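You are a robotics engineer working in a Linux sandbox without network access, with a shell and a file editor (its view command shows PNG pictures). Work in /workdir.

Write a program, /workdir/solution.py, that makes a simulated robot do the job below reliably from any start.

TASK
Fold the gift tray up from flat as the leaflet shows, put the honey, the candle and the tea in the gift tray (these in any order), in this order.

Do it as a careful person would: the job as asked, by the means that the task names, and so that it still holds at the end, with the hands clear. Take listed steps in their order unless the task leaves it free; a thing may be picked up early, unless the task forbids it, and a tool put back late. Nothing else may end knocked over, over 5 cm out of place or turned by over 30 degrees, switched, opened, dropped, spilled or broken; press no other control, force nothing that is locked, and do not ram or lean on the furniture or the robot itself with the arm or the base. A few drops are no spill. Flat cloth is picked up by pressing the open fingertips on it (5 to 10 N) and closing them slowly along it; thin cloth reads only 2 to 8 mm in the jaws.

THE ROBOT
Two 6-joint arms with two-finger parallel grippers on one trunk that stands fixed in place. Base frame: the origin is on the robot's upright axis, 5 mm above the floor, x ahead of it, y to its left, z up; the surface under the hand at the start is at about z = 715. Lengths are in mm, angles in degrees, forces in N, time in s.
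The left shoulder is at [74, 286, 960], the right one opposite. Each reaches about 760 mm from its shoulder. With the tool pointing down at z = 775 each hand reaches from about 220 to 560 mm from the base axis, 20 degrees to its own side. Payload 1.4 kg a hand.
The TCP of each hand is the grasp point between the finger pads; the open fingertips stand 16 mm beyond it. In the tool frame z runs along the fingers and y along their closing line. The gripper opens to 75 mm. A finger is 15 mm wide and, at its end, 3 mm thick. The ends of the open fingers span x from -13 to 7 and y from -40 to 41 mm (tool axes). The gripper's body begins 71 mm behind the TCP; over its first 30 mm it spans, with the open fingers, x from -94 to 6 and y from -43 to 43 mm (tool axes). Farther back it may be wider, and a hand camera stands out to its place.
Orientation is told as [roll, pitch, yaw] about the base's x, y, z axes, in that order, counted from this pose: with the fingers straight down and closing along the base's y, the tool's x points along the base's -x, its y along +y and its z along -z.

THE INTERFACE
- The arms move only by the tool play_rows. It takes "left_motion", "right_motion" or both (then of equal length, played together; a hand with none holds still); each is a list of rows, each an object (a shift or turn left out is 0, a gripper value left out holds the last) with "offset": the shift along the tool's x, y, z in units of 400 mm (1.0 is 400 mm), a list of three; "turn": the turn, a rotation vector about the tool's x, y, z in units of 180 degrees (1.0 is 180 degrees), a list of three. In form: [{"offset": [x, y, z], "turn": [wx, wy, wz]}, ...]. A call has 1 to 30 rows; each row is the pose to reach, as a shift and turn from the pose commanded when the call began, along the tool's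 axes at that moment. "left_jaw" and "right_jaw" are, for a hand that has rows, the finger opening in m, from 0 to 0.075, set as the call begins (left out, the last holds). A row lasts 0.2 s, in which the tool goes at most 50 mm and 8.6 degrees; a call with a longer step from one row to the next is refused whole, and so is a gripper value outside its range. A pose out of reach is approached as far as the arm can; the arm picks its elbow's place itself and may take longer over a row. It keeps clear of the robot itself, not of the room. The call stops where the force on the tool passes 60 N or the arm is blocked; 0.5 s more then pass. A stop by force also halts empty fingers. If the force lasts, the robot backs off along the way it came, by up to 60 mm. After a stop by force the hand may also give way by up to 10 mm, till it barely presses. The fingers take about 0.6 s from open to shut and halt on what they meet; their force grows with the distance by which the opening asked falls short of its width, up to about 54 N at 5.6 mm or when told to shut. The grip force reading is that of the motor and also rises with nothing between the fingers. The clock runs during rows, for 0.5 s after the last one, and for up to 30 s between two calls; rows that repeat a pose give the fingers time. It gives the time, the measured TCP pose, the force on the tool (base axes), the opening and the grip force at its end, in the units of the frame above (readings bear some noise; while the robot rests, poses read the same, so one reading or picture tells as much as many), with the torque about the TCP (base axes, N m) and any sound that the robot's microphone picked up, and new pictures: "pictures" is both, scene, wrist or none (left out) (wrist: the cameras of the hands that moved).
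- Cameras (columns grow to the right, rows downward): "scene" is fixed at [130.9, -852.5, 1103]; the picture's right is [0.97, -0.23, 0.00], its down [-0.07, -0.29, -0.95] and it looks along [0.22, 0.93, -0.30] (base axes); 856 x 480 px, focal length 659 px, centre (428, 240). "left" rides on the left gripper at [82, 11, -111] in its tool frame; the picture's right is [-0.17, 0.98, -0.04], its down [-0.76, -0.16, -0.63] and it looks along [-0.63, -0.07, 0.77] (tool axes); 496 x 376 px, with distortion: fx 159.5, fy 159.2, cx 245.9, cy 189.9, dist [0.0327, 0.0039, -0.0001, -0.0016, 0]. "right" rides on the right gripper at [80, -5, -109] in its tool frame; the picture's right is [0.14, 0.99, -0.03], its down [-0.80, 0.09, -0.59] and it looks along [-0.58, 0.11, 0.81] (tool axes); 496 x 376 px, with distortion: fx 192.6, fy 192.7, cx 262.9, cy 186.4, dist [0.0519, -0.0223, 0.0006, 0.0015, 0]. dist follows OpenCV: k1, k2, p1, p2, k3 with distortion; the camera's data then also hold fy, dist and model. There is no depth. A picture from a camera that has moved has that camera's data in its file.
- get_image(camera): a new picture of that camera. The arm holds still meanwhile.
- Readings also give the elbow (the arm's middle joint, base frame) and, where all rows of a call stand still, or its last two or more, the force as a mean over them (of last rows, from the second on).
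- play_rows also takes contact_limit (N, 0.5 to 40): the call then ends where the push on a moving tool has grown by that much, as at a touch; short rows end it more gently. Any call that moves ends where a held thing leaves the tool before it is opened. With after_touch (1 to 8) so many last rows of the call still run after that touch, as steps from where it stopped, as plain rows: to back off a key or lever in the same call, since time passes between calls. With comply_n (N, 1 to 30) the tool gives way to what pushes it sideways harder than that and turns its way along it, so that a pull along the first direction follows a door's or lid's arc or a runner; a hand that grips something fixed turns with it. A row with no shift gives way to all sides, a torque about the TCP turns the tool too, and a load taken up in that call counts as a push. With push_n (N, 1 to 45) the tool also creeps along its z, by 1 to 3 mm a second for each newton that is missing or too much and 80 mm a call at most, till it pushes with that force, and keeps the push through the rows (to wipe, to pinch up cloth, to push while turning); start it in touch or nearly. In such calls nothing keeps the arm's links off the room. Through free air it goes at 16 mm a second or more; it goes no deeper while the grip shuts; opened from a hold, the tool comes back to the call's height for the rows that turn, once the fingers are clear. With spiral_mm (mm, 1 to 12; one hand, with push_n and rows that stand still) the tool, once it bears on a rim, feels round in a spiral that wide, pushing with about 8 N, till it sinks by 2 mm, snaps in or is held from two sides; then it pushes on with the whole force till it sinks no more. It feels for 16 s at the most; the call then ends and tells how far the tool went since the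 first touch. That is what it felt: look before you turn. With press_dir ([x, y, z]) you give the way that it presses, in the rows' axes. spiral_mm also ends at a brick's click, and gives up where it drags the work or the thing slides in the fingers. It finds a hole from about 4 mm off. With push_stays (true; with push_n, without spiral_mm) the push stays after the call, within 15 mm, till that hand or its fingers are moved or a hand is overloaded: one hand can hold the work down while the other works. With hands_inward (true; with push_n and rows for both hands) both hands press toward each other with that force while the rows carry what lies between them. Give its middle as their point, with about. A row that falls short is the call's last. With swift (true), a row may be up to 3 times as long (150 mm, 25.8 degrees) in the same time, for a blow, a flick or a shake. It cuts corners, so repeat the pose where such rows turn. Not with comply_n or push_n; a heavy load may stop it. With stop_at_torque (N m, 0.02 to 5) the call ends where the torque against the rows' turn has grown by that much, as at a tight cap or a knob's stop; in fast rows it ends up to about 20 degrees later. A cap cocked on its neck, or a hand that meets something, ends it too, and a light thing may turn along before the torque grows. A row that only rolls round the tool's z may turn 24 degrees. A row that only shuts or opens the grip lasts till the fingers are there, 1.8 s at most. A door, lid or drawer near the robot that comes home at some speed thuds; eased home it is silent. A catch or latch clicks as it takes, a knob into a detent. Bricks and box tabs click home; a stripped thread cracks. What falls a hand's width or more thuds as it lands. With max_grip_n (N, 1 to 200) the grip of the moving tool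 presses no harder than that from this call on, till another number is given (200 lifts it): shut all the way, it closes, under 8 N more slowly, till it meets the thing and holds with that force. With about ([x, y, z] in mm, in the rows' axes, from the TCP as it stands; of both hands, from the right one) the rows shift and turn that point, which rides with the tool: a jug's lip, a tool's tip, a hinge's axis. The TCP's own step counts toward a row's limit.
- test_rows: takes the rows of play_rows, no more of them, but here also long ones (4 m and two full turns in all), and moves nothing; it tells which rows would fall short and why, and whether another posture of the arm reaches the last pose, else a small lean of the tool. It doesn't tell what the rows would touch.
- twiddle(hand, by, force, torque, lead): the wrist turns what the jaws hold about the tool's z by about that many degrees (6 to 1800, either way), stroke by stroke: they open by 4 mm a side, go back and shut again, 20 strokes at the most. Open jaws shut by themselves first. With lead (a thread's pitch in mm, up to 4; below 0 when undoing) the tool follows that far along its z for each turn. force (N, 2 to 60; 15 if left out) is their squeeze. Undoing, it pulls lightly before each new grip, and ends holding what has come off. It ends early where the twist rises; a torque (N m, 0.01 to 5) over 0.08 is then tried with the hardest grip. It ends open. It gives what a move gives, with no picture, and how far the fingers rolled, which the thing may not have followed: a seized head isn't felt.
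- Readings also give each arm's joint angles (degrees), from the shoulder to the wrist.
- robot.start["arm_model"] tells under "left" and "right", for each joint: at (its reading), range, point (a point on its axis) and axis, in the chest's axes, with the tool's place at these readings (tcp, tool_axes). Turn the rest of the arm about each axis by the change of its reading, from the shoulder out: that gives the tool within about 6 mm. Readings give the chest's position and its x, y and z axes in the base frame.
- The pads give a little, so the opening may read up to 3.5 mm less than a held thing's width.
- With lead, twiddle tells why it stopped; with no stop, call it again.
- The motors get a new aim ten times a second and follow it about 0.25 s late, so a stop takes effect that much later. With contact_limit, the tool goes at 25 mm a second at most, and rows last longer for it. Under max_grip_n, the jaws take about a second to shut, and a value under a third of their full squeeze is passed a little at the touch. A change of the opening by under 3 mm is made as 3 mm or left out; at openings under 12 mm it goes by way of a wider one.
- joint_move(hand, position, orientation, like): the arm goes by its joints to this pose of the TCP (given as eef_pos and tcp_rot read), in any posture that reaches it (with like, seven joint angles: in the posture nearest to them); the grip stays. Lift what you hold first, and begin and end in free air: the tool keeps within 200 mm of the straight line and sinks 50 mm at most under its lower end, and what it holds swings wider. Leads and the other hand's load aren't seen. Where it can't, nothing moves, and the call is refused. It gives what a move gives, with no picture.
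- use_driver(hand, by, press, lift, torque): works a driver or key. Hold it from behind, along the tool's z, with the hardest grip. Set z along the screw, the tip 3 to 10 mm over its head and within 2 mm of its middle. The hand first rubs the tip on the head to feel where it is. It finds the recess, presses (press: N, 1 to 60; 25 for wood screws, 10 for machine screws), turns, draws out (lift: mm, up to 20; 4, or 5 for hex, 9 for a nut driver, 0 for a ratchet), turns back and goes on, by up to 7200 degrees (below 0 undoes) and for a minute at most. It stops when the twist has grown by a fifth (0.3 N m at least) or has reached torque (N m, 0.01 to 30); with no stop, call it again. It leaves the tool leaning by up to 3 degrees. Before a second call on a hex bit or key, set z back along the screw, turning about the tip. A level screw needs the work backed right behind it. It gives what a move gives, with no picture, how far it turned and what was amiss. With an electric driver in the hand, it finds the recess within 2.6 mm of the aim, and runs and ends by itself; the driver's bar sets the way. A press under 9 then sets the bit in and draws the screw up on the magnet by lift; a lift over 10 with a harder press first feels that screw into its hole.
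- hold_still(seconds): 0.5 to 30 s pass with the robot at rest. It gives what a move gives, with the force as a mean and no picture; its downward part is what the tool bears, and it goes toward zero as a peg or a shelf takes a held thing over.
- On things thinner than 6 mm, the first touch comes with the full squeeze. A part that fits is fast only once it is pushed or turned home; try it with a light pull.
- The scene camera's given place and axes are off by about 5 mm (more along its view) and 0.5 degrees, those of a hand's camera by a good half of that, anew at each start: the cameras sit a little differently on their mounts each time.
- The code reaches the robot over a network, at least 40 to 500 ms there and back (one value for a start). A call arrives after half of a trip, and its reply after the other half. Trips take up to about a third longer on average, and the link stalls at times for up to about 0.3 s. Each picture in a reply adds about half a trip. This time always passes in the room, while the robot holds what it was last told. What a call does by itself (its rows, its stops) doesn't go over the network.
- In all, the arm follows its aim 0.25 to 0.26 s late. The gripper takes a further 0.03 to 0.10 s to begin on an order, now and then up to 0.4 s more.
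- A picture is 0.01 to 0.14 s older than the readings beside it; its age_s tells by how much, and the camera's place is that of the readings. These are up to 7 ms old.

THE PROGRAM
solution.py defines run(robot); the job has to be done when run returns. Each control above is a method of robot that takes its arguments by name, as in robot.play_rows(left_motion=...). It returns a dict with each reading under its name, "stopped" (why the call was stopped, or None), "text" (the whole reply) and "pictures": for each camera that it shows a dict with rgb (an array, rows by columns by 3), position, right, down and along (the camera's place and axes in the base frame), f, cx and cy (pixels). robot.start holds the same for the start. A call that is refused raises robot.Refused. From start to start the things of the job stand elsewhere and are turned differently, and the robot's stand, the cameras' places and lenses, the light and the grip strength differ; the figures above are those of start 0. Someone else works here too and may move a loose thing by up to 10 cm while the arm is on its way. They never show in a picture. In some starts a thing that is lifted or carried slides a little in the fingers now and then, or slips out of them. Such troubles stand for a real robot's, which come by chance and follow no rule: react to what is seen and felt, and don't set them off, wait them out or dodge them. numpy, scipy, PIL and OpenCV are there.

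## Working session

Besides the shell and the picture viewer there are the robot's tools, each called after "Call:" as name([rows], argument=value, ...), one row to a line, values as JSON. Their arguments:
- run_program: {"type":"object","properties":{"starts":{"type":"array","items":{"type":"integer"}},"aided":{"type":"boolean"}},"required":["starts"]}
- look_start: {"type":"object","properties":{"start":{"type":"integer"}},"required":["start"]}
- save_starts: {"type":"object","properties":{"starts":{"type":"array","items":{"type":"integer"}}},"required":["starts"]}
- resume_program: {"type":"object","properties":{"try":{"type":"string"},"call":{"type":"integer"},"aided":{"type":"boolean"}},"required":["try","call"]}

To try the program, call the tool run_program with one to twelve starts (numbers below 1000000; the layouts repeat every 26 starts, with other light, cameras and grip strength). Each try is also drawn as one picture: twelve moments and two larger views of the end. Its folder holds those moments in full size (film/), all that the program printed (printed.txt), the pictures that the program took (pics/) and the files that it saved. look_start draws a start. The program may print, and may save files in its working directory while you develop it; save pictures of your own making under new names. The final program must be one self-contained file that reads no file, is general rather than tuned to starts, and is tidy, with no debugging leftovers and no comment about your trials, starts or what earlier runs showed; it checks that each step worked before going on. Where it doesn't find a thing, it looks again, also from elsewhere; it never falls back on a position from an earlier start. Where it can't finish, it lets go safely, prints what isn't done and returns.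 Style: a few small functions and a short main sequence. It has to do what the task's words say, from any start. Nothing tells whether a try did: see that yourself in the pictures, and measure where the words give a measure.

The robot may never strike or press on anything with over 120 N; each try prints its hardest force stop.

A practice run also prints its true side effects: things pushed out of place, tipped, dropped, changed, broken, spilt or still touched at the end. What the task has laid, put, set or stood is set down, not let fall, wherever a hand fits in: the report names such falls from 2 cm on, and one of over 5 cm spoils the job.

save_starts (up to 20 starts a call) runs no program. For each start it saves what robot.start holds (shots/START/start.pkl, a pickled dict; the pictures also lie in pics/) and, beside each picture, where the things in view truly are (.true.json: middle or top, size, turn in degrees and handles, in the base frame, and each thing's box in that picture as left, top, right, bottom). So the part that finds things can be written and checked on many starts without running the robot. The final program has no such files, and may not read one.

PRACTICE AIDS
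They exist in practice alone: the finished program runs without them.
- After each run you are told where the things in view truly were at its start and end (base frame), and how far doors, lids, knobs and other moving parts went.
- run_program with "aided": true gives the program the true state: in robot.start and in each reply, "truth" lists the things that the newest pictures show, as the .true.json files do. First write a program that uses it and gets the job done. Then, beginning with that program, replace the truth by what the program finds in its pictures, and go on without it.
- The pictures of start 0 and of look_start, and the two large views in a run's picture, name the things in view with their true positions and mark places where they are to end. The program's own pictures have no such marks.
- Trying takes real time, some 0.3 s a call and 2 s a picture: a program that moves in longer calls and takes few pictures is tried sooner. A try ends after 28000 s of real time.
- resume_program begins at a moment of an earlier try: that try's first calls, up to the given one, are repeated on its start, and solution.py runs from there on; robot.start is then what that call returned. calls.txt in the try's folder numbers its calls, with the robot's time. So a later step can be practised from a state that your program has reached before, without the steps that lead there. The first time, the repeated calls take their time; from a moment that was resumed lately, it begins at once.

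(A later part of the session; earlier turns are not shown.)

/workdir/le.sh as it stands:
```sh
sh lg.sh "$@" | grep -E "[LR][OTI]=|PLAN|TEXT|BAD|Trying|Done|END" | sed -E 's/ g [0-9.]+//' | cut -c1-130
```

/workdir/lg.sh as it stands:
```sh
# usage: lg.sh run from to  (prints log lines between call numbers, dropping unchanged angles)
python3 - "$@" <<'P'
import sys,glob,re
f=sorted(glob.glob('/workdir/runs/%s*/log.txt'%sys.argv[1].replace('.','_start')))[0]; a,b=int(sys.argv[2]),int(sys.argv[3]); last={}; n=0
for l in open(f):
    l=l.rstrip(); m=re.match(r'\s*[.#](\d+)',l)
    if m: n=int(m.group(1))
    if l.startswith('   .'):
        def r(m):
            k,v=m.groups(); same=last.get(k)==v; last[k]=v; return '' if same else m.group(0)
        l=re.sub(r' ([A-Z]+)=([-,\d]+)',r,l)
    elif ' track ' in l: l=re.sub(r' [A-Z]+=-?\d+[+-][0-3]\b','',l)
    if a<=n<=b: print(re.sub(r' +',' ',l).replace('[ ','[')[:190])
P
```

Call:
resume_program(try="057_start1", call=320, aided=true)

```text
start 1: the program ran to its end; ended at 827 s after 53 calls; force stops 0; side effects: gift is still touched; picture: runs/058_start1/film.png
truly, at the start (base frame, mm): gift tray middle [331.0, 6.0, 728.0], turned -126.0 degrees; honey middle [536.0, 274.0, 757.0], turned 123.0 degrees; gift tray inside top [334.0, 3.0, 729.0], turned -126.0 degrees; candle middle [203.0, -351.0, 762.0], turned 82.0 degrees; tea middle [441.0, -353.0, 762.0], turned 138.0 degrees; gift tray right back ear middle [328.0, -153.0, 728.0], turned to 0.0 degrees (shut 90.0, open 0.0); gift tray front wall middle [256.0, 61.0, 728.0], turned to 0.0 degrees (shut 90.0, open 0.0); gift tray right front ear middle [180.0, -44.0, 728.0], turned to 0.0 degrees (shut 90.0, open 0.0); gift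 tray right outer wall middle [254.0, -99.0, 728.0], turned to 0.0 degrees (shut 90.0, open 0.0); gift tray left front ear middle [333.0, 164.0, 728.0], turned to 0.0 degrees (shut 90.0, open 0.0); gift tray left outer wall middle [408.0, 110.0, 728.0], turned to 0.0 degrees (shut 90.0, open 0.0); gift tray back wall middle [406.0, -50.0, 728.0], turned to 0.0 degrees (shut 90.0, open 0.0); gift tray right wall top middle [236.0, -123.0, 728.0], turned to 0.0 degrees (shut 90.0, open 0.0); gift tray right inner wall middle [219.0, -147.0, 728.0], turned to 0.0 degrees (shut 90.0, open 0.0); gift tray left wall top middle [425.0, 134.0, 728.0], turned to 0.0 degrees (shut 90.0, open 0.0); gift tray left back ear middle [481.0, 56.0, 728.0], turned to 0.0 degrees (shut 90.0, open 0.0)
truly, at the end (base frame, mm): gift tray middle [371.0, -5.0, 728.0], turned -94.0 degrees; honey middle [536.0, 274.0, 757.0], turned 123.0 degrees; gift tray inside top [375.0, -5.0, 729.0], turned -94.0 degrees; candle middle [203.0, -351.0, 762.0], turned 82.0 degrees; tea middle [441.0, -353.0, 762.0], turned 138.0 degrees; gift tray left front ear middle [341.0, 101.0, 754.0], turned to 83.6 degrees (shut 90.0, open 0.0); gift tray left back ear middle [420.0, 95.0, 756.0], turned to 82.5 degrees (shut 90.0, open 0.0); gift tray left outer wall middle [381.0, 125.0, 728.0], turned to 0.5 degrees (shut 90.0, open 0.0); gift tray front wall middle [304.0, 0.0, 754.0], turned to 88.3 degrees (shut 90.0, open 0.0); gift tray back wall middle [441.0, -10.0, 754.0], turned to 82.7 degrees (shut 90.0, open 0.0); gift tray left wall top middle [383.0, 154.0, 728.0], turned to -0.5 degrees (shut 90.0, open 0.0); gift tray left inner wall middle [386.0, 184.0, 728.0], turned to -0.5 degrees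 (shut 90.0, open 0.0); gift tray right inner wall middle [357.0, -194.0, 728.0], turned to -0.1 degrees (shut 90.0, open 0.0); gift tray right wall top middle [359.0, -164.0, 728.0], turned to -0.3 degrees (shut 90.0, open 0.0); gift tray right front ear middle [326.0, -104.0, 754.0], turned to 85.1 degrees (shut 90.0, open 0.0); gift tray right back ear middle [404.0, -111.0, 756.0], turned to 84.0 degrees (shut 90.0, open 0.0)
truly, parts that move: gift tray right back ear turns from 90 (shut) to 0 (open) degrees: 0 at the start, -34.3 to 151.4 on the way, 84 at the end; gift tray front wall turns from 90 (shut) to 0 (open) degrees: 0 at the start, 0 to 158.7 on the way, 88.3 at the end; gift tray right front ear turns from 90 (shut) to 0 (open) degrees: 0 at the start, -71.5 to 153.1 on the way, 85.1 at the end; gift tray right outer wall turns from 90 (shut) to 0 (open) degrees: 0 at the start, 0 to 0.3 on the way, 0.3 at the end; gift tray left front ear turns from 90 (shut) to 0 (open) degrees: 0 at the start, -71.5 to 150.7 on the way, 83.6 at the end; gift tray left outer wall turns from 90 (shut) to 0 (open) degrees: 0 at the start, 0 to 0.7 on the way, 0.5 at the end; gift tray back wall turns from 90 (shut) to 0 (open) degrees: 0 at the start, 0 to 148.3 on the way, 82.7 at the end; gift tray right wall top turns from 90 (shut) to 0 (open) degrees: 0 at the start, -0.3 to 0 on the way, -0.3 at the end
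END calls 373 time 826.0 cpu 6
```

```bash
cd /workdir; tail -n +17 c9.out;  sh lg.sh 058 336 400 | sed -E 's/ g [0-9.]+//; s/ w 0.0//' | grep -E "track|PLAN|\[-?[0-9]+ -?[12][0-9][0-9] " | cut -c1-100
```

```text
16 (337,-103,5) g>(382,-23,0)  g>(412,-63,0)  20s
17 (377,188,36) g>(377,148,12)  g>(377,128,6)  g>(362,168,6)  g>(317,208,36)  roe:0.1 73s
18 (455,-126,-32) g>(455,-126,-14)  g>(440,-86,-20)  g>(470,-86,-2)  22s
19 (295,69,35) g>(340,69,0)  g>(340,109,11)  g>(460,89,29)  g>(505,29,17)  143s
20 (374,-103,-9) g>(389,-23,2)  8s
21 (351,-26,50) fww:0.3 g>(381,-6,2)  g>(381,34,-9)  g>(381,-46,2)  g>(381,-46,-9)  g>(381,-6,2)  45s
22 (429,-24,45) g>(384,-4,-2)  g>(384,-4,9)  g>(384,-4,-2)  29s
23 (418,-181,40) g>(388,-41,-1) 0.5 10s
24 (474,-68,5) fww:0.3 g>(429,-48,0)  11s
25 (416,-82,-6) g>(386,-42,0)  9s
 .336 l [-3 225 6] err [-3 0 -1] F [0 0 2] (370,-13,-4)
 .337 l [4 224 8] err [4 -1 1] F [-2 0 1] (370,-13,-4)
 .338 l [-2 225 6] err [-2 0 -1] F [0 0 2] (370,-13,-4)
 .339 l [-1 225 7] err [-1 0 0] F [2 0 -1] (370,-13,-4)
 .340 l [-3 225 -2] err [-3 0 -1] F [0 1 9] (370,-13,-4)
 .341 l [0 218 -1] err [0 0 0] F [-3 15 15] (370,-12,-4)
 .342 l [-1 218 -1] err [-1 0 0] F [0 12 3] (370,-12,-4)
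 .343 l [-3 176 47] err [-3 -1 -10] F [2 -1 -2] (370,-12,-5)
 .344 l [0 204 76] err [0 1 -2] F [0 0 -2] (371,-12,-5)
 .345 l [0 249 112] err [0 1 1] F [0 -1 -2] (371,-12,-5)
#346 track (371,-12,-5) d[2.7 2. 0.4] 3.2 tilt0
#346 t773 PLAN 1.0 l hold_stroke [] + 1.0 r nudge_stroke ['right outer', 0, -90, 0, 5]
#351 track (371,-12,-4) d[-0.3 1.2 1.1] 1.1 tilt0
 .360 r [2 -224 91] err [2 1 -1] F [-2 -1 1] (371,-12,-4)
#361 track (371,-12,-4) d[0.8 3.9 0.1] 1.2 tilt0
 .362 r [1 -225 90] err [1 0 -1] F [-3 -1 1] (371,-12,-4)
 .363 r [-4 -225 5] err [-4 0 -3] F [-1 -1 2] (371,-12,-4)
 .364 r [-1 -225 5] err [-1 -1 -2] F [-3 0 1] (371,-12,-4)
 .365 r [-2 -225 6] err [-2 0 -2] F [1 0 -1] (371,-12,-4)
 .366 r [-2 -225 6] err [-2 0 -1] F [0 0 -2] (371,-12,-4)
 .367 r [-3 -225 -3] err [-2 0 -3] F [0 -1 6] (371,-12,-4)
 .368 r [0 -218 -2] err [0 0 -2] F [-5 -15 12] (371,-12,-4)
 .369 r [-1 -214 -3] err [-1 4 -3] F [-2 -11 0] (371,-8,-4)
 .370 r [2 -175 51] err [2 2 -6] F [0 0 -2] (371,-5,-4)
 .371 r [1 -203 80] err [1 0 2] F [0 0 -1] (371,-5,-4)
 .372 r [-2 -248 113] err [-2 -1 1] F [0 1 -1] (371,-5,-4)
#373 track (371,-5,-4) d[2. -0.2 0.1] 0.9 tilt0 RT=0+5
```

```bash
cd /workdir && wc -l src/*.py && cat mk.sh && cat exp.py && cat src/6_strokes.py
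```

```text
   85 src/1_geometry.py
  217 src/2_arm.py
  133 src/3_model.py
  237 src/4_vision.py
  138 src/5_bench.py
  129 src/5_look.py
  247 src/6_strokes.py
  114 src/7_fold.py
  132 src/8_pack.py
   20 src/9_main.py
   76 src/debug.py
   34 src/state.py
 1562 total
# usage: mk.sh [HELP(0/1)] [RESUME] [experiment file] ; mk.sh final
cd /workdir
cat src/[1-9]_*.py > solution.py
[ "$1" = final ] && exit
printf '\n\nHELP = %s; RESUME = "%s"\n' "${1:-0}" "$2" >> solution.py
cat src/state.py src/debug.py $3 >> solution.py
python3 -c "import solution"

def experiment(b):
    for e in ENDS: work(b, plan_nudge, e + ' outer')
# ---------------------------------------------------------------- strokes

def astride(H, x, y, z, roll, width, heading, tilt):
    """The hand closing across the crease H, its inner fingertip at (x, y, z), rolled inwards about the crease."""
    return H @ pose((x, y, z), (0, roll, 0)) @ hand((-width / 2, 0, abs(tilt) / 10), heading, (0, tilt))


def land(T, width, force, height=90, aside=(0, 0, 0)):
    """Come down on T, from a little aside, and bear on it."""
    above = pose(aside) @ T
    return [Key(raised(above, height), width), Key(raised(above, 40), width, rest=0, speed=80),
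            Key(raised(above, 9), width, rest=0, speed=80), Key(raised(T, 7), width, exact=True),
            Key(raised(T, -2), width, speed=25), Key(raised(T, -2), width, -force * UP, rest=2)]


def hold_stroke(spot, tray):
    """Bear on the base at one end and brace it against the hand that works at the other."""
    keys = land(tray.T @ spot, 0, 32)
    return keys + [Key(keys[-1].T, 0, keys[-1].push[:3] - 3 * np.sign(spot[1, 3]) * tray.T[:3, 1])]


def drag_stroke(route, spot, heading, tilt, tray):
    """Bear on the base and drag the tray along the route; this shifts it but cannot turn it."""
    grip, way = hand((0, spot, 3), heading, (tilt, 0)), (route[-1] - tray.T)[:3, 3]
    slide = [Key(T @ grip, 0, 1.8 * way / norm(way) - 7 * UP, rest=0) for T in route]
    return land(tray.T @ grip, 0, 6) + slide + [Key(slide[-1].T, rest=3), Key(raised(slide[-1].T, 90), speed=100)]


def wall_stroke(name, spot, heading, tilt, roll, tray):
    """Pin the base with one finger, press the wall's edge with the other and roll the wall up with the hand."""
    H, angle, length = tray.hinge(name), tray.angles[name], 53.5
    out, up = length * cos(angle), length * sin(angle)
    inset, force = min(50, (69.5 if angle < 12 else 72) - out), 30
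    shut = dict(jaw=max(13, inset * cos(roll) + 3 - inset * sin(roll) * np.tan(np.radians(75 - roll))), grip=12)

    def at(a, width, z=-0.5):
        return astride(H, inset, spot, z, a, width, heading, tilt)

    def pinned(a, width, share=1, **how):
        """share moves the load from the outer finger (-1) to the inner one (1)."""
        moment = force * width * cos(a) / 2 - np.interp(width, (20, 70), (250, 60))
        return Key(at(a, width), width, np.r_[-force * UP, H[:3, 1] * share * moment], speed=18, **how)

    def span(a):
        rise = np.clip((up + inset * sin(a)) / length, 0, 0.75)
        return min(out + inset, length * np.sqrt(1 - rise ** 2) + inset * cos(a))

    keys = land(at(-3, 75, 1.5), 75, force, 80, H[:3, 0] * (angle >= 12) * min(0, 62 - out - inset))
    keys += [pinned(-3, 68, -0.2), pinned(-3, 68, 0.7)] if angle < 12 else []
    keys += [pinned(-3, span(0), 0.7, rest=3, **shut)]
    keys += [pinned(a, span(a), rest=8 * (a == roll), **shut) for a in range(0, roll + 1, 8)]
    keys += [Key(at(a, 75), 75, -10 * UP, rest=a == 0) for a in (roll, roll / 2, 0)]
    return keys + [Key(keys[-1].T, 75), Key(raised(keys[-1].T, 80), 75, speed=100)]


def crease_stroke(name, spot, heading, tilt, roll, tray):
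    """Press a wall far over with one finger, till the other meets the base, so that it springs back to upright."""
    H, span = tray.hinge(name), 13.5 / sin(roll)

    def key(angle, radius, lean=roll, width=span, force=0, height=0, **how):
        x, _, z = apply(pose(turn=(0, angle, 0)), (-radius, 0, -1.5)) + apply(pose(turn=(0, lean, 0)), (width, 0, 0))
        push = 3.5 * bool(force) * H[:3, 0] - force * UP
        return Key(astride(H, x, spot, z + height, lean, width, heading, tilt), width, push, **how)

    come = [key(40, 50, 0, 65, height=58), key(40, 50, 0, 65), key(80, 35, 12)]
    press = [key(105, 36, force=1), key(118, 39, force=4), key(130, 40, force=8), key(142, 40, force=15),
             key(155, 40, force=32, rest=20, speed=18), key(150, 40, force=8), key(120, 38)]
    return come + press + come[::-1]


def grip_stroke(name, route, spot, heading, tilt, tray):
    """Take a standing wall by its faces and move the tray along the route with it."""
    def at(T, angle, radius=37):
        wall = T @ PANELS[name].hinge @ pose(turn=(0, angle, 0))
        return wall @ pose((-radius, spot, 0), (0, -90, 0)) @ hand((0, 0, 0), heading, (0, tilt))

    angle, shut = min(90, tray.angles[name] + 5), dict(jaw=0, grip=18)
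    first, last = at(tray.T, angle), at(route[-1], angle)
    keys = [Key(at(tray.T, angle, 100), 45), Key(first, 45, exact=True), Key(first, 3, rest=3, **shut)]
    keys += [Key(at(T, angle), 3, rest=0, **shut) for T in route] + [Key(last, 3, **shut)]
    return keys + [Key(last, 50), Key(raised(last, -8), 30), Key(raised(last, 32), 30), Key(raised(last, 32), rest=2)]


def ear_stroke(name, heading, swivel, lean, tray):
    """Sweep an ear far round its crease with the shut fingers, so that it springs back to square."""
    H, angle, up = tray.hinge(name), tray.angles[name], np.sign(PANELS[name].corners[0, 1])
    low = fingers(0)[fingers(0)[:, 2] > -30]

    def at(a, off=0):
        s = (a + 25) / 181
        T = tray.T @ hand((0, 0, 0), heading + up * swivel * s, lean + 12 * s * (H[:3, 2] @ tray.T[:3, :2]))
        E = H @ pose(turn=(0, a, 0))
        bulge = (low[:, :3] @ T[:3, :3].T @ E[:3, 2] + low[:, 3]).max()
        T[:3, 3] = apply(E, (-48, up * np.interp(a, (0, 65, 90, 150), (12, 26, 24, 14)), -1.5 - off - bulge))
        return T

    keys = [Key(raised(at(angle, 10), 70)), Key(at(angle, 10))]
    keys += [Key(at(a), rest=10 * (a == 156)) for a in np.linspace(angle, 156, 9)]
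    return keys + [Key(at(115), rest=0), Key(at(78)), Key(raised(at(78), 65))]


def nudge_stroke(outer, spot, heading, tilt, lean, tray):
    """Slide the shut fingers along the table against the far edge of a flat end flap and lever it up by friction."""
    H = tray.hinge(outer) @ pose((-53, 0, 0))

    def key(angle, off=0, z=0, along=0, down=0, **how):
        way = np.array([cos(angle), 0, -sin(angle)])
        x, _, up = -way * (59 + off)
        T = astride(H, x, spot, up + z, -lean - angle / 5, 5, heading, tilt)
        return Key(T, push=H[:3, :3] @ way * along - down * UP, **how)

    keys = [key(0, 7, 90), key(0, 7, 45, rest=0), key(0, 7, 6, exact=True), key(0, 7, -2, 0, 3, speed=25),
            key(0, 0, -2, 12, 11), key(0, 0, -2, 12, 5)]
    keys += [key(angle, along=12 - angle / 10, rest=8 * (angle == 72)) for angle in range(12, 73, 12)]
    return keys + [key(60, 30), key(0, 30, 110, rest=3)]


def end_stroke(outer, heading, tilt, lean, tray):
    """Scoop a lifted end flap up and over the ears, tuck it down inside and squeeze it till its tabs snap in."""
    def key(x, z, roll, width, force=0, **how):
        push = H[:3, :3] @ (-x, 0, -z) * force / np.hypot(x, z)  # towards the crease
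        return Key(astride(H, x, 0, z, roll, width, heading, tilt), width, push, grip=25, exact=(x, z) == (edge - 15, 4), **how)

    H, edge = tray.hinge(outer), -110 if tray.angles[outer] < 35 else -95
    scoop = [(x, z, -lean, 0) for x, z in ((edge - 15, 85), (edge - 15, 45), (edge - 15, 4), (edge + 12, 4), (-82, 26))]
    lift = [(-60, 10, -lean, 0, 2.5), (-52, 26, -lean, 0, 2.5), (-38, 44, -28, 15, 2), (-20, 54, -28, 45, 1), (-4, 58, -28, 45)]
    tuck = [(4, 62, -28, 45), (15, 57, -26, 45), (28, 49, -20, 44), (37, 40, -12, 46), (36, 20, 0, 42), (25, 12, 0, 28), (27, 10, 16, 39)]
    squeeze = [(23, 11, 16, 34), (18, 12, 8, 25), (10, 13, 0, 12), (9, 12, 8, 15), (9, 12, 14, 20), (9, 12, 20, 24)]
    leave = [(16, 14, 10, 40), (18, 14, 0, 35), (18, 90, 0, 35)]
    return [key(*k) for k in scoop + lift + tuck] + [key(*k, jaw=0, rest=2) for k in squeeze] + [key(*k) for k in leave]


# ---------------------------------------------------------------- plans: lists of (clearance, arm, stroke)

TILTS = (0, 10, -10, 20, -20)
SPOTS = (0, 35, -35, 70, -70)


def plan_wall(bench, name, tray):
    variants = product(bench.arms, SPOTS, (90, -90), TILTS[:1 if tray.angles[name] < 5 else 5], (40, 32))
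    options = [(abs(spot) / 600 + abs(tilt) / 50 - roll / 30, arm, partial(wall_stroke, name, spot, heading, tilt, roll))
               for arm, spot, heading, tilt, roll in variants]
    return [bench.choose(options, tray, family(name))]


def with_holder(bench, arm, options, tray, skip, swing=()):
    """Have the other arm hold the base down at its own end, as upright as the working arm and the balls swing let it."""
    def swept(choice):
        return np.vstack([choice[1].balls(key.T, key.width) for key in choice[2](tray)])

    holder = bench.other(arm)
    places = product(((0, 0), (0, -12), (20, -24), (-25, 0)), ((62, 0), (62, 12), (55, 24)), range(-60, 61, 30))
    holds = [hand((x, y * holder.side, 3 + np.hypot(back, lean) / 7), heading, (back, lean * holder.side))
             for (x, back), (y, lean), heading in places]
    upright = [(2 * norm(T[:2, 2]) - 0.6 * holder.bears_on(tray.T @ T), holder, partial(hold_stroke, T)) for T in holds]
    remote = [(apply(T, (-45, 0, -180)) @ (0.3, -holder.side, 0) / 300, holder, partial(hold_stroke, T)) for T in holds]
    job = bench.choose(options, tray, skip, swept(bench.choose(remote, tray))[-51:])
    return [bench.choose(upright, tray, (), np.vstack([swept(job), *swing])), job]


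def plan_crease(bench, name, tray):
    def plan(arm):
        own = arm.side * PANELS[name].hinge[1, 1]
        options = [(spot / 300 + abs(tilt) / 50 - roll / 60, arm, partial(crease_stroke, name, own * spot, heading, tilt, roll))
                   for spot, heading, tilt, roll in product((45, 65, 85), (90, -90), TILTS, (22, 16))]
        return with_holder(bench, arm, options, tray, family(name), swing)

    edge = np.linspace((-53.5, -100, 0), (-53.5, 100, 0), 21)
    swing = [(*p, -8) for a in range(95, 156, 12) for p in apply(tray.bent({name: a}).frame(name), edge)]
    return max(map(plan, bench.arms), key=ease)


def plan_ear(bench, name, tray):
    end, wall, _ = name.split()
    arm, sense = bench.arms[end == "right"], np.sign(PANELS[name].corners[0, 1])
    leans = [(0, 0)] + [(size, way) for size in (12, 24) for way in range(0, 360, 45)]
    options = []
    for heading, swivel, (size, way) in product(range(-135, 136, 15), (0, 45), leans):
        angles = np.array([0, 90, 156, 156])
        askew = heading + sense * (swivel * angles / 156 - angles) - (0 if wall == "front" else 180)
        leading = np.maximum(0, cos(askew) - 0.15).sum()  # the fingers' sloping side should trail
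        options.append((size / 100 + swivel / 600 + leading / 4, arm,
                        partial(ear_stroke, name, heading, swivel, size * np.array([cos(way), sin(way)]))))
    return with_holder(bench, arm, options, tray, [name])


def plan_nudge(bench, outer, tray):
    arm = bench.arms["right" in outer]
    options = [(abs(spot) / 200 + abs(tilt) / 50 + lean / 50, arm, partial(nudge_stroke, outer, spot, heading, tilt, lean))
               for spot, heading, tilt, lean in product((0, 10, -10), (90, -90), TILTS, (5, 15))]
    return with_holder(bench, arm, options, tray, family(outer))


def plan_end(bench, outer, tray):
    arm = bench.arms["right" in outer]
    options = [(abs(tilt) / 50 - lean / 40, arm, partial(end_stroke, outer, heading, tilt, lean))
               for heading, tilt, lean in product((90, -90), TILTS, (42, 35, 28))]
    return with_holder(bench, arm, options, tray, [name for name in PANELS if arm.name in name])


def plan_move(bench, route, tray):
    """Move the tray by a standing wall, or else by dragging it."""
    if tray.standing():
        options = [(abs(spot) / 600 + abs(tilt) / 70, arm, partial(grip_stroke, wall, route, spot, heading, tilt))
                   for wall, arm, spot, heading, tilt in product(tray.standing(), bench.arms, SPOTS, (90, -90), TILTS)]
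        return [bench.choose(options, tray, PANELS)]
    options = [(abs(spot) / 200 + abs(tilt) / 60, arm, partial(drag_stroke, route, spot, heading, tilt))
               for arm, spot, heading, tilt in product(bench.arms, (0, 40, -40), range(-90, 91, 30), (0, -15, -30))]
    return [bench.choose(options, tray)]


def ease(plan):
    return min(clearance for clearance, _, _ in plan)


def awkwardness(T):
    """How far a pose of the tray is from the one that both arms reach best."""
    return norm(((T[0, 3] - 385) / 40, T[1, 3] / 150, bearing(T[:3, 0]) / 14))


def routes(bench):
    """Ways to unlike poses on which the tray touches nothing and stays on the table, the handiest first."""
    tray = bench.tray
    rim, body = (apply(inv(tray.T), tray.rim(names)) for names in (PANELS, WALLS))

    def room(T):
        balls = np.c_[apply(T, rim), np.zeros(len(rim))]
        on_table = (apply(T, body) @ bench.brink[:3]).min() + bench.brink[3]
        return np.array([thing.gap(balls) for thing in bench.things.values()] + [on_table + 18])

    needed = np.minimum(room(tray.T) - 2, 18)
    moves = sorted(product((-15, 0, 15), (-20, 0, 20), (-6, 0, 6) if tray.standing() else (0,)), key=np.count_nonzero)
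    found, seen = [((0, 0, 0), [tray.T])], {(0, 0, 0)}
    for (x, y, a), route in found:
        for cell in [(x + dx, y + dy, a + da) for dx, dy, da in moves]:
            if cell not in seen and abs(cell[0]) <= 135 and abs(cell[1]) <= 180 and abs(cell[2]) <= 54:
                seen.add(cell)
                T = pose((*cell[:2], 0)) @ tray.T @ pose(turn=(0, 0, cell[2]))
                if (room(T) >= needed).all():
                    found.append((cell, route + [T]))
    given = []
    for cell, route in sorted(found, key=lambda f: awkwardness(f[1][-1]) + norm(f[0][:2]) / 150):
        if all((np.abs(np.subtract(cell, other)) > (20, 25, 7)).any() for other in given):
            given.append(cell)
            yield route
```

```bash
cd /workdir && cat src/1_geometry.py src/2_arm.py src/7_fold.py
```

```text
"""Fold the gift tray up from flat, then stand the honey, the candle and the tea in it.

Lengths are in mm, angles in degrees and forces in N. A pose is a 4 x 4 matrix in the base frame.
"""
from contextlib import suppress
from functools import partial
from itertools import islice, product

import cv2
import numpy as np
from numpy.linalg import inv, norm
from scipy.optimize import least_squares
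from scipy.spatial.distance import cdist
from scipy.spatial.transform import Rotation


class Setback(Exception):
    """A step did not go as planned: look again and try it anew."""


class GivenUp(Exception):
    """A step has failed too often."""


# ---------------------------------------------------------------- geometry

UP = np.array([0.0, 0.0, 1.0])
FINGERS_DOWN = np.diag([-1.0, 1.0, -1.0])


def sin(angle):
    return np.sin(np.radians(angle))


def cos(angle):
    return np.cos(np.radians(angle))


def bearing(v):
    return np.degrees(np.arctan2(v[1], v[0]))


def pose(shift=(0, 0, 0), turn=(0, 0, 0)):
    """The pose with this origin and this rotation vector."""
    T = np.eye(4)
    T[:3, :3], T[:3, 3] = cv2.Rodrigues(np.radians(np.array(turn, float)))[0], shift
    return T


def twist(x):
    return pose(x[:3], x[3:6])


def rotvec(T):
    return np.degrees(Rotation.from_matrix(T[:3, :3]).as_rotvec())


def apply(T, points):
    return np.asarray(points, float) @ T[:3, :3].T + T[:3, 3]


def raised(T, height):
    return pose((0, 0, height)) @ T


def distance(A, B):
    return norm(A[:3, 3] - B[:3, 3])


def blend(A, B, s):
    step = inv(A) @ B
    return A @ pose(s * step[:3, 3], s * rotvec(step))


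def steps(A, B, mm, degrees):
    return max(1, int(np.ceil(max(distance(A, B) / mm, norm(rotvec(inv(A) @ B)) / degrees))))


def hand(tip, heading, lean=(0, 0)):
    """Fingers down at tip, their sloping side towards heading, the wrist leaning by (x, y) degrees."""
    T = pose(tip, (-lean[1], lean[0], 0)) @ pose(turn=(0, 0, heading))
    T[:3, :3] = T[:3, :3] @ FINGERS_DOWN
    return T


# ---------------------------------------------------------------- the arms

JOINTS = [0, 1, 3, 4, 5, 6]
STIFFNESS = np.radians([80e3, 80e3, 80e3, 10e3, 10e3, 10e3])  # of the motors, N mm a degree
FLEX = np.array([0.12, 0.11, 0.09, 0.1, 0.37, 0.45]) / 1000  # beyond the motors, degrees a N mm
TIP = pose((1, 0, 16))
# Balls that fill a finger (x, z, radius) and the palm, wrist and camera (x, y, z, radius), from the fingertips.
FINGER = np.array([(4, -2, 2), (3, -14, 2.5), (3, -28, 3.3), (0, -42, 6), (-3, -56, 9), (-6, -70, 12), (-5, -2, 2),
                   (-15, -14, 2.5), (-26, -28, 3.3), (-36, -42, 5), (-50, -56, 6), (-70, -68, 7), (-88, -74, 7)])
PALM = np.array([(x, y, -92, 12) for x in (-85, -58, -32, -5) for y in (-31, 0, 31)]
                + [(-45, 0, z, 31) for z in (-130, -158, -186)] + [(50, 0, -118, 10), (95, 0, -132, 22)])


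def forward(side, q):
    """The TCP's pose, the joints' axes and a point on each of them."""
    links = [((60, 300 * side, 960), (0, 0, -side)), ((20.1, 0, 0), (0, 1, 0)), ((0, 0, 264), (0, 1, 0)),
             ((-60, 0, 245), (0, 1, 0)), ((0, 0, 74.4), (-side, 0, 0)), ((0, 0, 0), (0, 0, -side))]
    T, axes, points = np.eye(4), [], []
    for (offset, axis), angle in zip(links, q - np.array([0, 0, 0, 0, 90, 0])):
        T = T @ pose(offset, np.multiply(axis, angle))
        axes.append(T[:3, :3] @ axis)
        points.append(T[:3, 3])
    return T @ pose((44, 0, 166)), np.array(axes), np.array(points)


def inverse(side, T):
    """The joint angles for a pose of the TCP; out of reach, the elbow comes out straight."""
    wrist = apply(T, (-44, 0, -166)) - (60, 300 * side, 960)
    R = pose(turn=(0, 0, -bearing(wrist))) @ T
    pitch = bearing((R[2, 2], R[0, 2])) % 360
    r, z = norm(wrist[:2]) - 20.1 - 74.4 * sin(pitch), wrist[2] - 74.4 * cos(pitch)
    upper, fore = 264, np.hypot(60, 245)
    bend = np.degrees(np.arccos(np.clip((r * r + z * z - upper ** 2 - fore ** 2) / (2 * upper * fore), -1, 1)))
    shoulder = bearing((z, r)) - bearing((upper + fore * cos(bend), fore * sin(bend)))
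    elbow = bend + bearing((245, 60))
    return np.array([-side * bearing(wrist), shoulder, elbow, pitch - shoulder - elbow,
                     90 + side * bearing((norm(R[1, :2]), R[1, 2])), -side * bearing((R[1, 1], R[1, 0]))])


def fingers(width):
    x, z, r = FINGER.T
    return np.vstack([np.c_[x, side * (width / 2 + r), z, r] for side in (1, -1)])


class Key:
    """A pose on a stroke, with the opening there and the push (force, moment) that the fingertips exert.

    jaw is the opening asked for, if less than width. With rest=0 the move flows on into the next key.
    load is the item in the jaws, placed from the fingertips.
    """

    def __init__(self, T, width=0, push=(0, 0, 0), jaw=None, grip=200, rest=1, speed=60, exact=False, load=None):
        self.T, self.width, self.push, self.load = T, width, np.r_[push, 0.0, 0.0, 0.0][:6], load
        self.jaw, self.grip = width if jaw is None else jaw, grip
        self.rest, self.speed, self.exact = rest, speed, exact


class Arm:
    """One soft arm: takes true fingertip poses and allows for its joints' errors, sag and friction."""

    def __init__(self, robot, name):
        self.robot, self.name, self.side = robot, name, 1 if name == "left" else -1
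        self.foot = pose((60, 300 * self.side, 920))
        self.limits = np.array(robot.start["arm_model"][name]["range"])[JOINTS]
        self.limits[2, 0] = 25
        self.error = np.zeros(18)  # of the joints' zeros, the foot's pose and the camera's pose
        self.clicks, self.adrift = 0, True
        self.note(robot.start)
        self.take_up()
        self.mount = inv(self.reading @ TIP) @ camera_pose(robot.start["pictures"][name])

    def note(self, reply):
        turn = Rotation.from_euler("xyz", reply[self.name + "_tcp_rot"], degrees=True).as_rotvec()
        self.reading = pose(reply[self.name + "_eef_pos"], np.degrees(turn)) @ hand((0, 0, 0), 0)
        self.q = inverse(self.side, self.reading)
        self.width = reply[self.name + "_gripper_width"]
        self.clicks += reply.get("text", "").count("click")
        self.reply = reply

    def take_up(self):
        """Take the pose that is read for the one commanded."""
        self.sent, self.goal, self.motor = self.reading, self.q, self.q
        self.sense, self.trim, self.push = np.zeros(6), np.zeros(6), np.zeros(6)

    def anchor(self):
        """Command the pose that is read, so that later rows start from a known pose."""
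        reply = self.robot.joint_move(hand=self.name, position=self.reply[self.name + "_eef_pos"],
                                      orientation=self.reply[self.name + "_tcp_rot"],
                                      like=self.reply[self.name + "_joint angles"])
        self.take_up()
        self.note(reply)
        self.adrift = False

    def let_go(self, height):
        """Stop pushing, open a little and rise straight up to this height, from wherever a stop has left the hand."""
        for rise in (0, 1):
            self.anchor()
            with suppress(Setback):
                T = self.target()
                self.follow([Key(raised(T, rise * max(0, height - T[2, 3])), self.width + 16 * (1 - rise))])
        self.anchor()

    def torque(self, q, push, point=TIP):
        T, axes, points = forward(self.side, q)
        return np.cross(axes, (T @ point)[:3, 3] - points) @ push[:3] + axes @ push[3:]

    def sag(self, q):
        return FLEX * self.torque(q, np.array([0, 0, -15, 0, 0, 0]), pose((-35, 0, -130)))

    def stance(self, error):
        return self.foot @ twist(error[6:12]) @ inv(self.foot)

    def tip(self, q, error=None):
        """Where the fingertips truly are when the joints read q."""
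        error = self.error if error is None else error
        return self.stance(error) @ forward(self.side, q + error[:6] + self.sag(q))[0] @ TIP

    def eye(self, q, error):
        return self.tip(q, error) @ self.mount @ twist(error[12:])

    def posture(self, T):
        """The true joint angles with the fingertips at T."""
        return inverse(self.side, inv(self.stance(self.error)) @ T @ inv(TIP))

    def joints(self, T):
        q = self.posture(T) - self.error[:6]
        return q - self.sag(q)

    def strained(self, key):
        """Where the fingertips would go if nothing bore the key's push."""
        q = self.joints(key.T)
        return self.tip(q + self.torque(q, key.push) * (FLEX + 1 / STIFFNESS))

    def margin(self, T):
        q = self.posture(T) - self.error[:6]
        return min((q - self.limits[:, 0]).min(), (self.limits[:, 1] - q).min())

    def target(self):
        return self.tip(self.goal)

    def here(self):
        return self.tip(self.q - FLEX * self.torque(self.q, self.push))

    def bears_on(self, T):
        return self.push.any() and steps(self.target(), T, 15, 8) == 1

    def balls(self, T, width, load=None):
        """Balls that fill the fingers, palm, wrist, camera, wrist motor and forearm, in that order, and the load."""
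        _, axes, points = forward(self.side, self.posture(T))
        body = np.vstack([fingers(width), PALM])
        body[:, :3] = apply(T, body[:, :3])
        motor = [(*(points[4] + self.side * axes[4] * s), 31) for s in (40, 72)]
        forearm = [(*p, 38) for p in np.linspace(points[3], points[2], 6)]
        return np.vstack([body, motor, forearm] + [(*p, 0) for p in (apply(T, load.corners()) if load else [])])

    def command(self, q, push):
        """The TCP pose to ask for, so that the joints come to rest at q under this push."""
        torque = self.torque(q, push)
        motor = q + FLEX * torque
        self.sense = np.clip(self.sense + (motor - self.motor) / 0.1, -1, 1)
        self.goal, self.push, self.motor = q, push, motor
        points = forward(self.side, q)[2]
        friction = np.array([0.4, norm((points[4] - points[1])[:2]) / 300, 0.8, 0.7, 0.62, 0.62])
        aim = motor + self.sense * friction + self.trim + torque / STIFFNESS
        return forward(self.side, np.clip(aim, *(self.limits + (1, -1)).T))[0]

    def play(self, track, jaw=None, grip=None):
        """Go through a list of (joint angles, push), one row or more for each."""
        poses = [self.sent]
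        for q, push in track:
            A, B = poses[-1], self.command(q, push)
            n = steps(A, B, 48, 8.3)
            poses += [blend(A, B, (i + 1) / n) for i in range(n)]
        for i in range(1, len(poses), 30):
            shifts = inv(self.sent) @ np.array(poses[i:i + 30])
            call = {self.name + "_motion": [{"offset": (T[:3, 3] / 400).tolist(), "turn": (rotvec(T) / 180).tolist()}
                                            for T in shifts]}
            if jaw is not None:
                call.update({self.name + "_jaw": float(np.clip(jaw, 0, 75)) / 1000, "max_grip_n": grip})
            self.note(self.robot.play_rows(**call))
            self.sent = poses[i:i + 30][-1]
            if self.reply["stopped"] or "out of reach" in self.reply["text"]:
                self.take_up()
                self.adrift = True
                if "held thing" in self.reply["text"] and norm(track[-1][1][:3]) > 10:  # only card slid on a pad
                    return self.play(track[-1:] * len(track), jaw, grip)
                raise Setback(self.reply["stopped"] or "the %s arm fell short of a pose" % self.name)

    def follow(self, keys):
        """Move through the keys in straight lines."""
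        track, T, push = [], self.target(), self.push
        for key in keys:
            if key.push[2] < -20 <= push[2] and (self.here() - key.T)[2, 3] > 14:
                self.adrift = True
                raise Setback("the %s hand is held up above the place where it is to press" % self.name)
            n = steps(T, key.T, key.speed / 5, min(key.speed / 12, 7))
            for i in range(1, n + key.rest + 1):
                share = min(1, i / min(3, n + key.rest))
                track.append((self.joints(blend(T, key.T, min(1, i / n))), push + share * (key.push - push)))
            T, push = key.T, key.push
            if key.rest:
                self.play(track, key.jaw, key.grip)
                track = []
            if key.exact:
                self.settle()

    def settle(self):
        """Work off what friction has left between the goal and the reading."""
        for _ in range(3):
            if distance(self.here(), self.target()) > 1.2:
                miss = self.motor - self.q
                short = miss * self.sense > 0
                self.trim = np.clip(self.trim + np.where(short, miss, 0), -1, 1)
                self.sense = np.where(~short & (np.abs(miss) > 0.1), 0.8 * np.sign(miss), self.sense)
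                self.play([(self.goal, self.push)] * 2)


# ---------------------------------------------------------------- folding

def make(bench, arm, stroke):
    """Go to a stroke's start, look at the tray from there and make the stroke."""
    planned = bench.tray.T
    bench.release(arm)
    bench.travel(arm, stroke(bench.tray)[0])
    track(bench, arm)
    if steps(planned, bench.tray.T, 22, 7) > 1:
        raise Setback("the tray has moved")
    keys = stroke(bench.tray)
    arm.follow(keys)
    for _ in range(3):
        if arm.width > 1 and not keys[-1].width:  # the card clings to a pad: set it down again
            arm.follow(keys[-5:])


def perform(bench, plan, worked=None):
    """Carry out a plan, the other hand holding the tray or at rest, and look at the result."""
    if ease(plan) < 0:
        raise Setback("there is no room for the hands")
    _, arm, stroke = plan[-1]
    other = bench.other(arm)
    if len(plan) == 1:
        bench.park(other)
    elif not other.bears_on(plan[0][2](bench.tray)[-1].T):
        bench.park(arm)
        make(bench, other, plan[0][2])
    make(bench, arm, stroke)
    (track if stroke.func is nudge_stroke else inspect)(bench, arm, worked)


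def centre(bench):
    """Move the tray to where both arms reach it best."""
    for route in islice(routes(bench), 4):
        if awkwardness(route[-1]) < awkwardness(bench.tray.T) - 0.6:
            plan = plan_move(bench, route, bench.tray)
            if ease(plan) > 0.2:
                return perform(bench, plan)


def plan_room(bench, planner, now):
    """A move of the tray after which a plan comes out with more ease than now, or None."""
    best, choice = max(0, now + 0.15), None
    for route in islice(routes(bench), 80 if now < 0 else 10):
        score = ease(planner(bench.tray.moved(route[-1])))
        if score > best:
            move = plan_move(bench, route, bench.tray)
            if ease(move) > 0:
                best, choice = score, move
        if best > 0.55:
            break
    return choice


def work(bench, planner, name):
    """Work on a panel, moving the tray first if the hands lack room."""
    planner = partial(planner, bench, name)
    plan = planner(bench.tray)
    move = plan_room(bench, planner, ease(plan)) if ease(plan) < 0.25 else None
    if move:
        perform(bench, move)
        plan = planner(bench.tray)
    perform(bench, plan, name)


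def repeat(bench, step, done, tries, what):
    """Do step until done() tells that it has worked."""
    for _ in range(tries):
        if done():
            return
        try:
            bench.recover()
            step()
        except (Setback, bench.robot.Refused) as trouble:
            print("Trying again to %s: %s" % (what, trouble))
    if not done():
        raise GivenUp(what)


def fold(bench, planner, name, least, tries):
    repeat(bench, partial(work, bench, planner, name), lambda: bench.tray.angles[name] >= least, tries, "fold the " + name)


def close_end(bench, outer):
    """Lift an end flap, or roll it over if it is lifted; it is shut once its tabs have clicked and it stays upright."""
    clicks = sum(arm.clicks for arm in bench.arms)
    try:
        lifted = bench.tray.rim(family(outer))[:, 2].max() > bench.tray.T[2, 3] + 17
        work(bench, plan_end if lifted else plan_nudge, outer)
    finally:
        bench.tabs[outer] += sum(arm.clicks for arm in bench.arms) - clicks
    if abs(bench.tray.angles[outer] - 90) > 10:
        bench.tabs[outer] = 0
    if bench.tabs[outer] >= 2:
        bench.tray = bench.tray.bent({name: 90 for name in PANELS if name.startswith(outer.split()[0])})


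def fold_tray(bench):
    """As the leaflet shows: the long walls up, their ears in, each end flap up, over and down into its slots."""
    for wall in sorted(WALLS, key=lambda wall: -ease(plan_wall(bench, wall, bench.tray))):
        fold(bench, plan_wall, wall, 55, 10)
        with suppress(Setback):
            centre(bench)
    for wall in WALLS:
        fold(bench, plan_crease, wall, 83, 5)
    for ear in (name for name in PANELS if "ear" in name):
        fold(bench, plan_ear, ear, 68, 5)
    for end in ENDS:
        outer = end + " outer"
        repeat(bench, partial(close_end, bench, outer), lambda: bench.tabs[outer] >= 2, 8, "close the %s end" % end)
    bench.tray = bench.tray.bent(dict.fromkeys(PANELS, 90))
```

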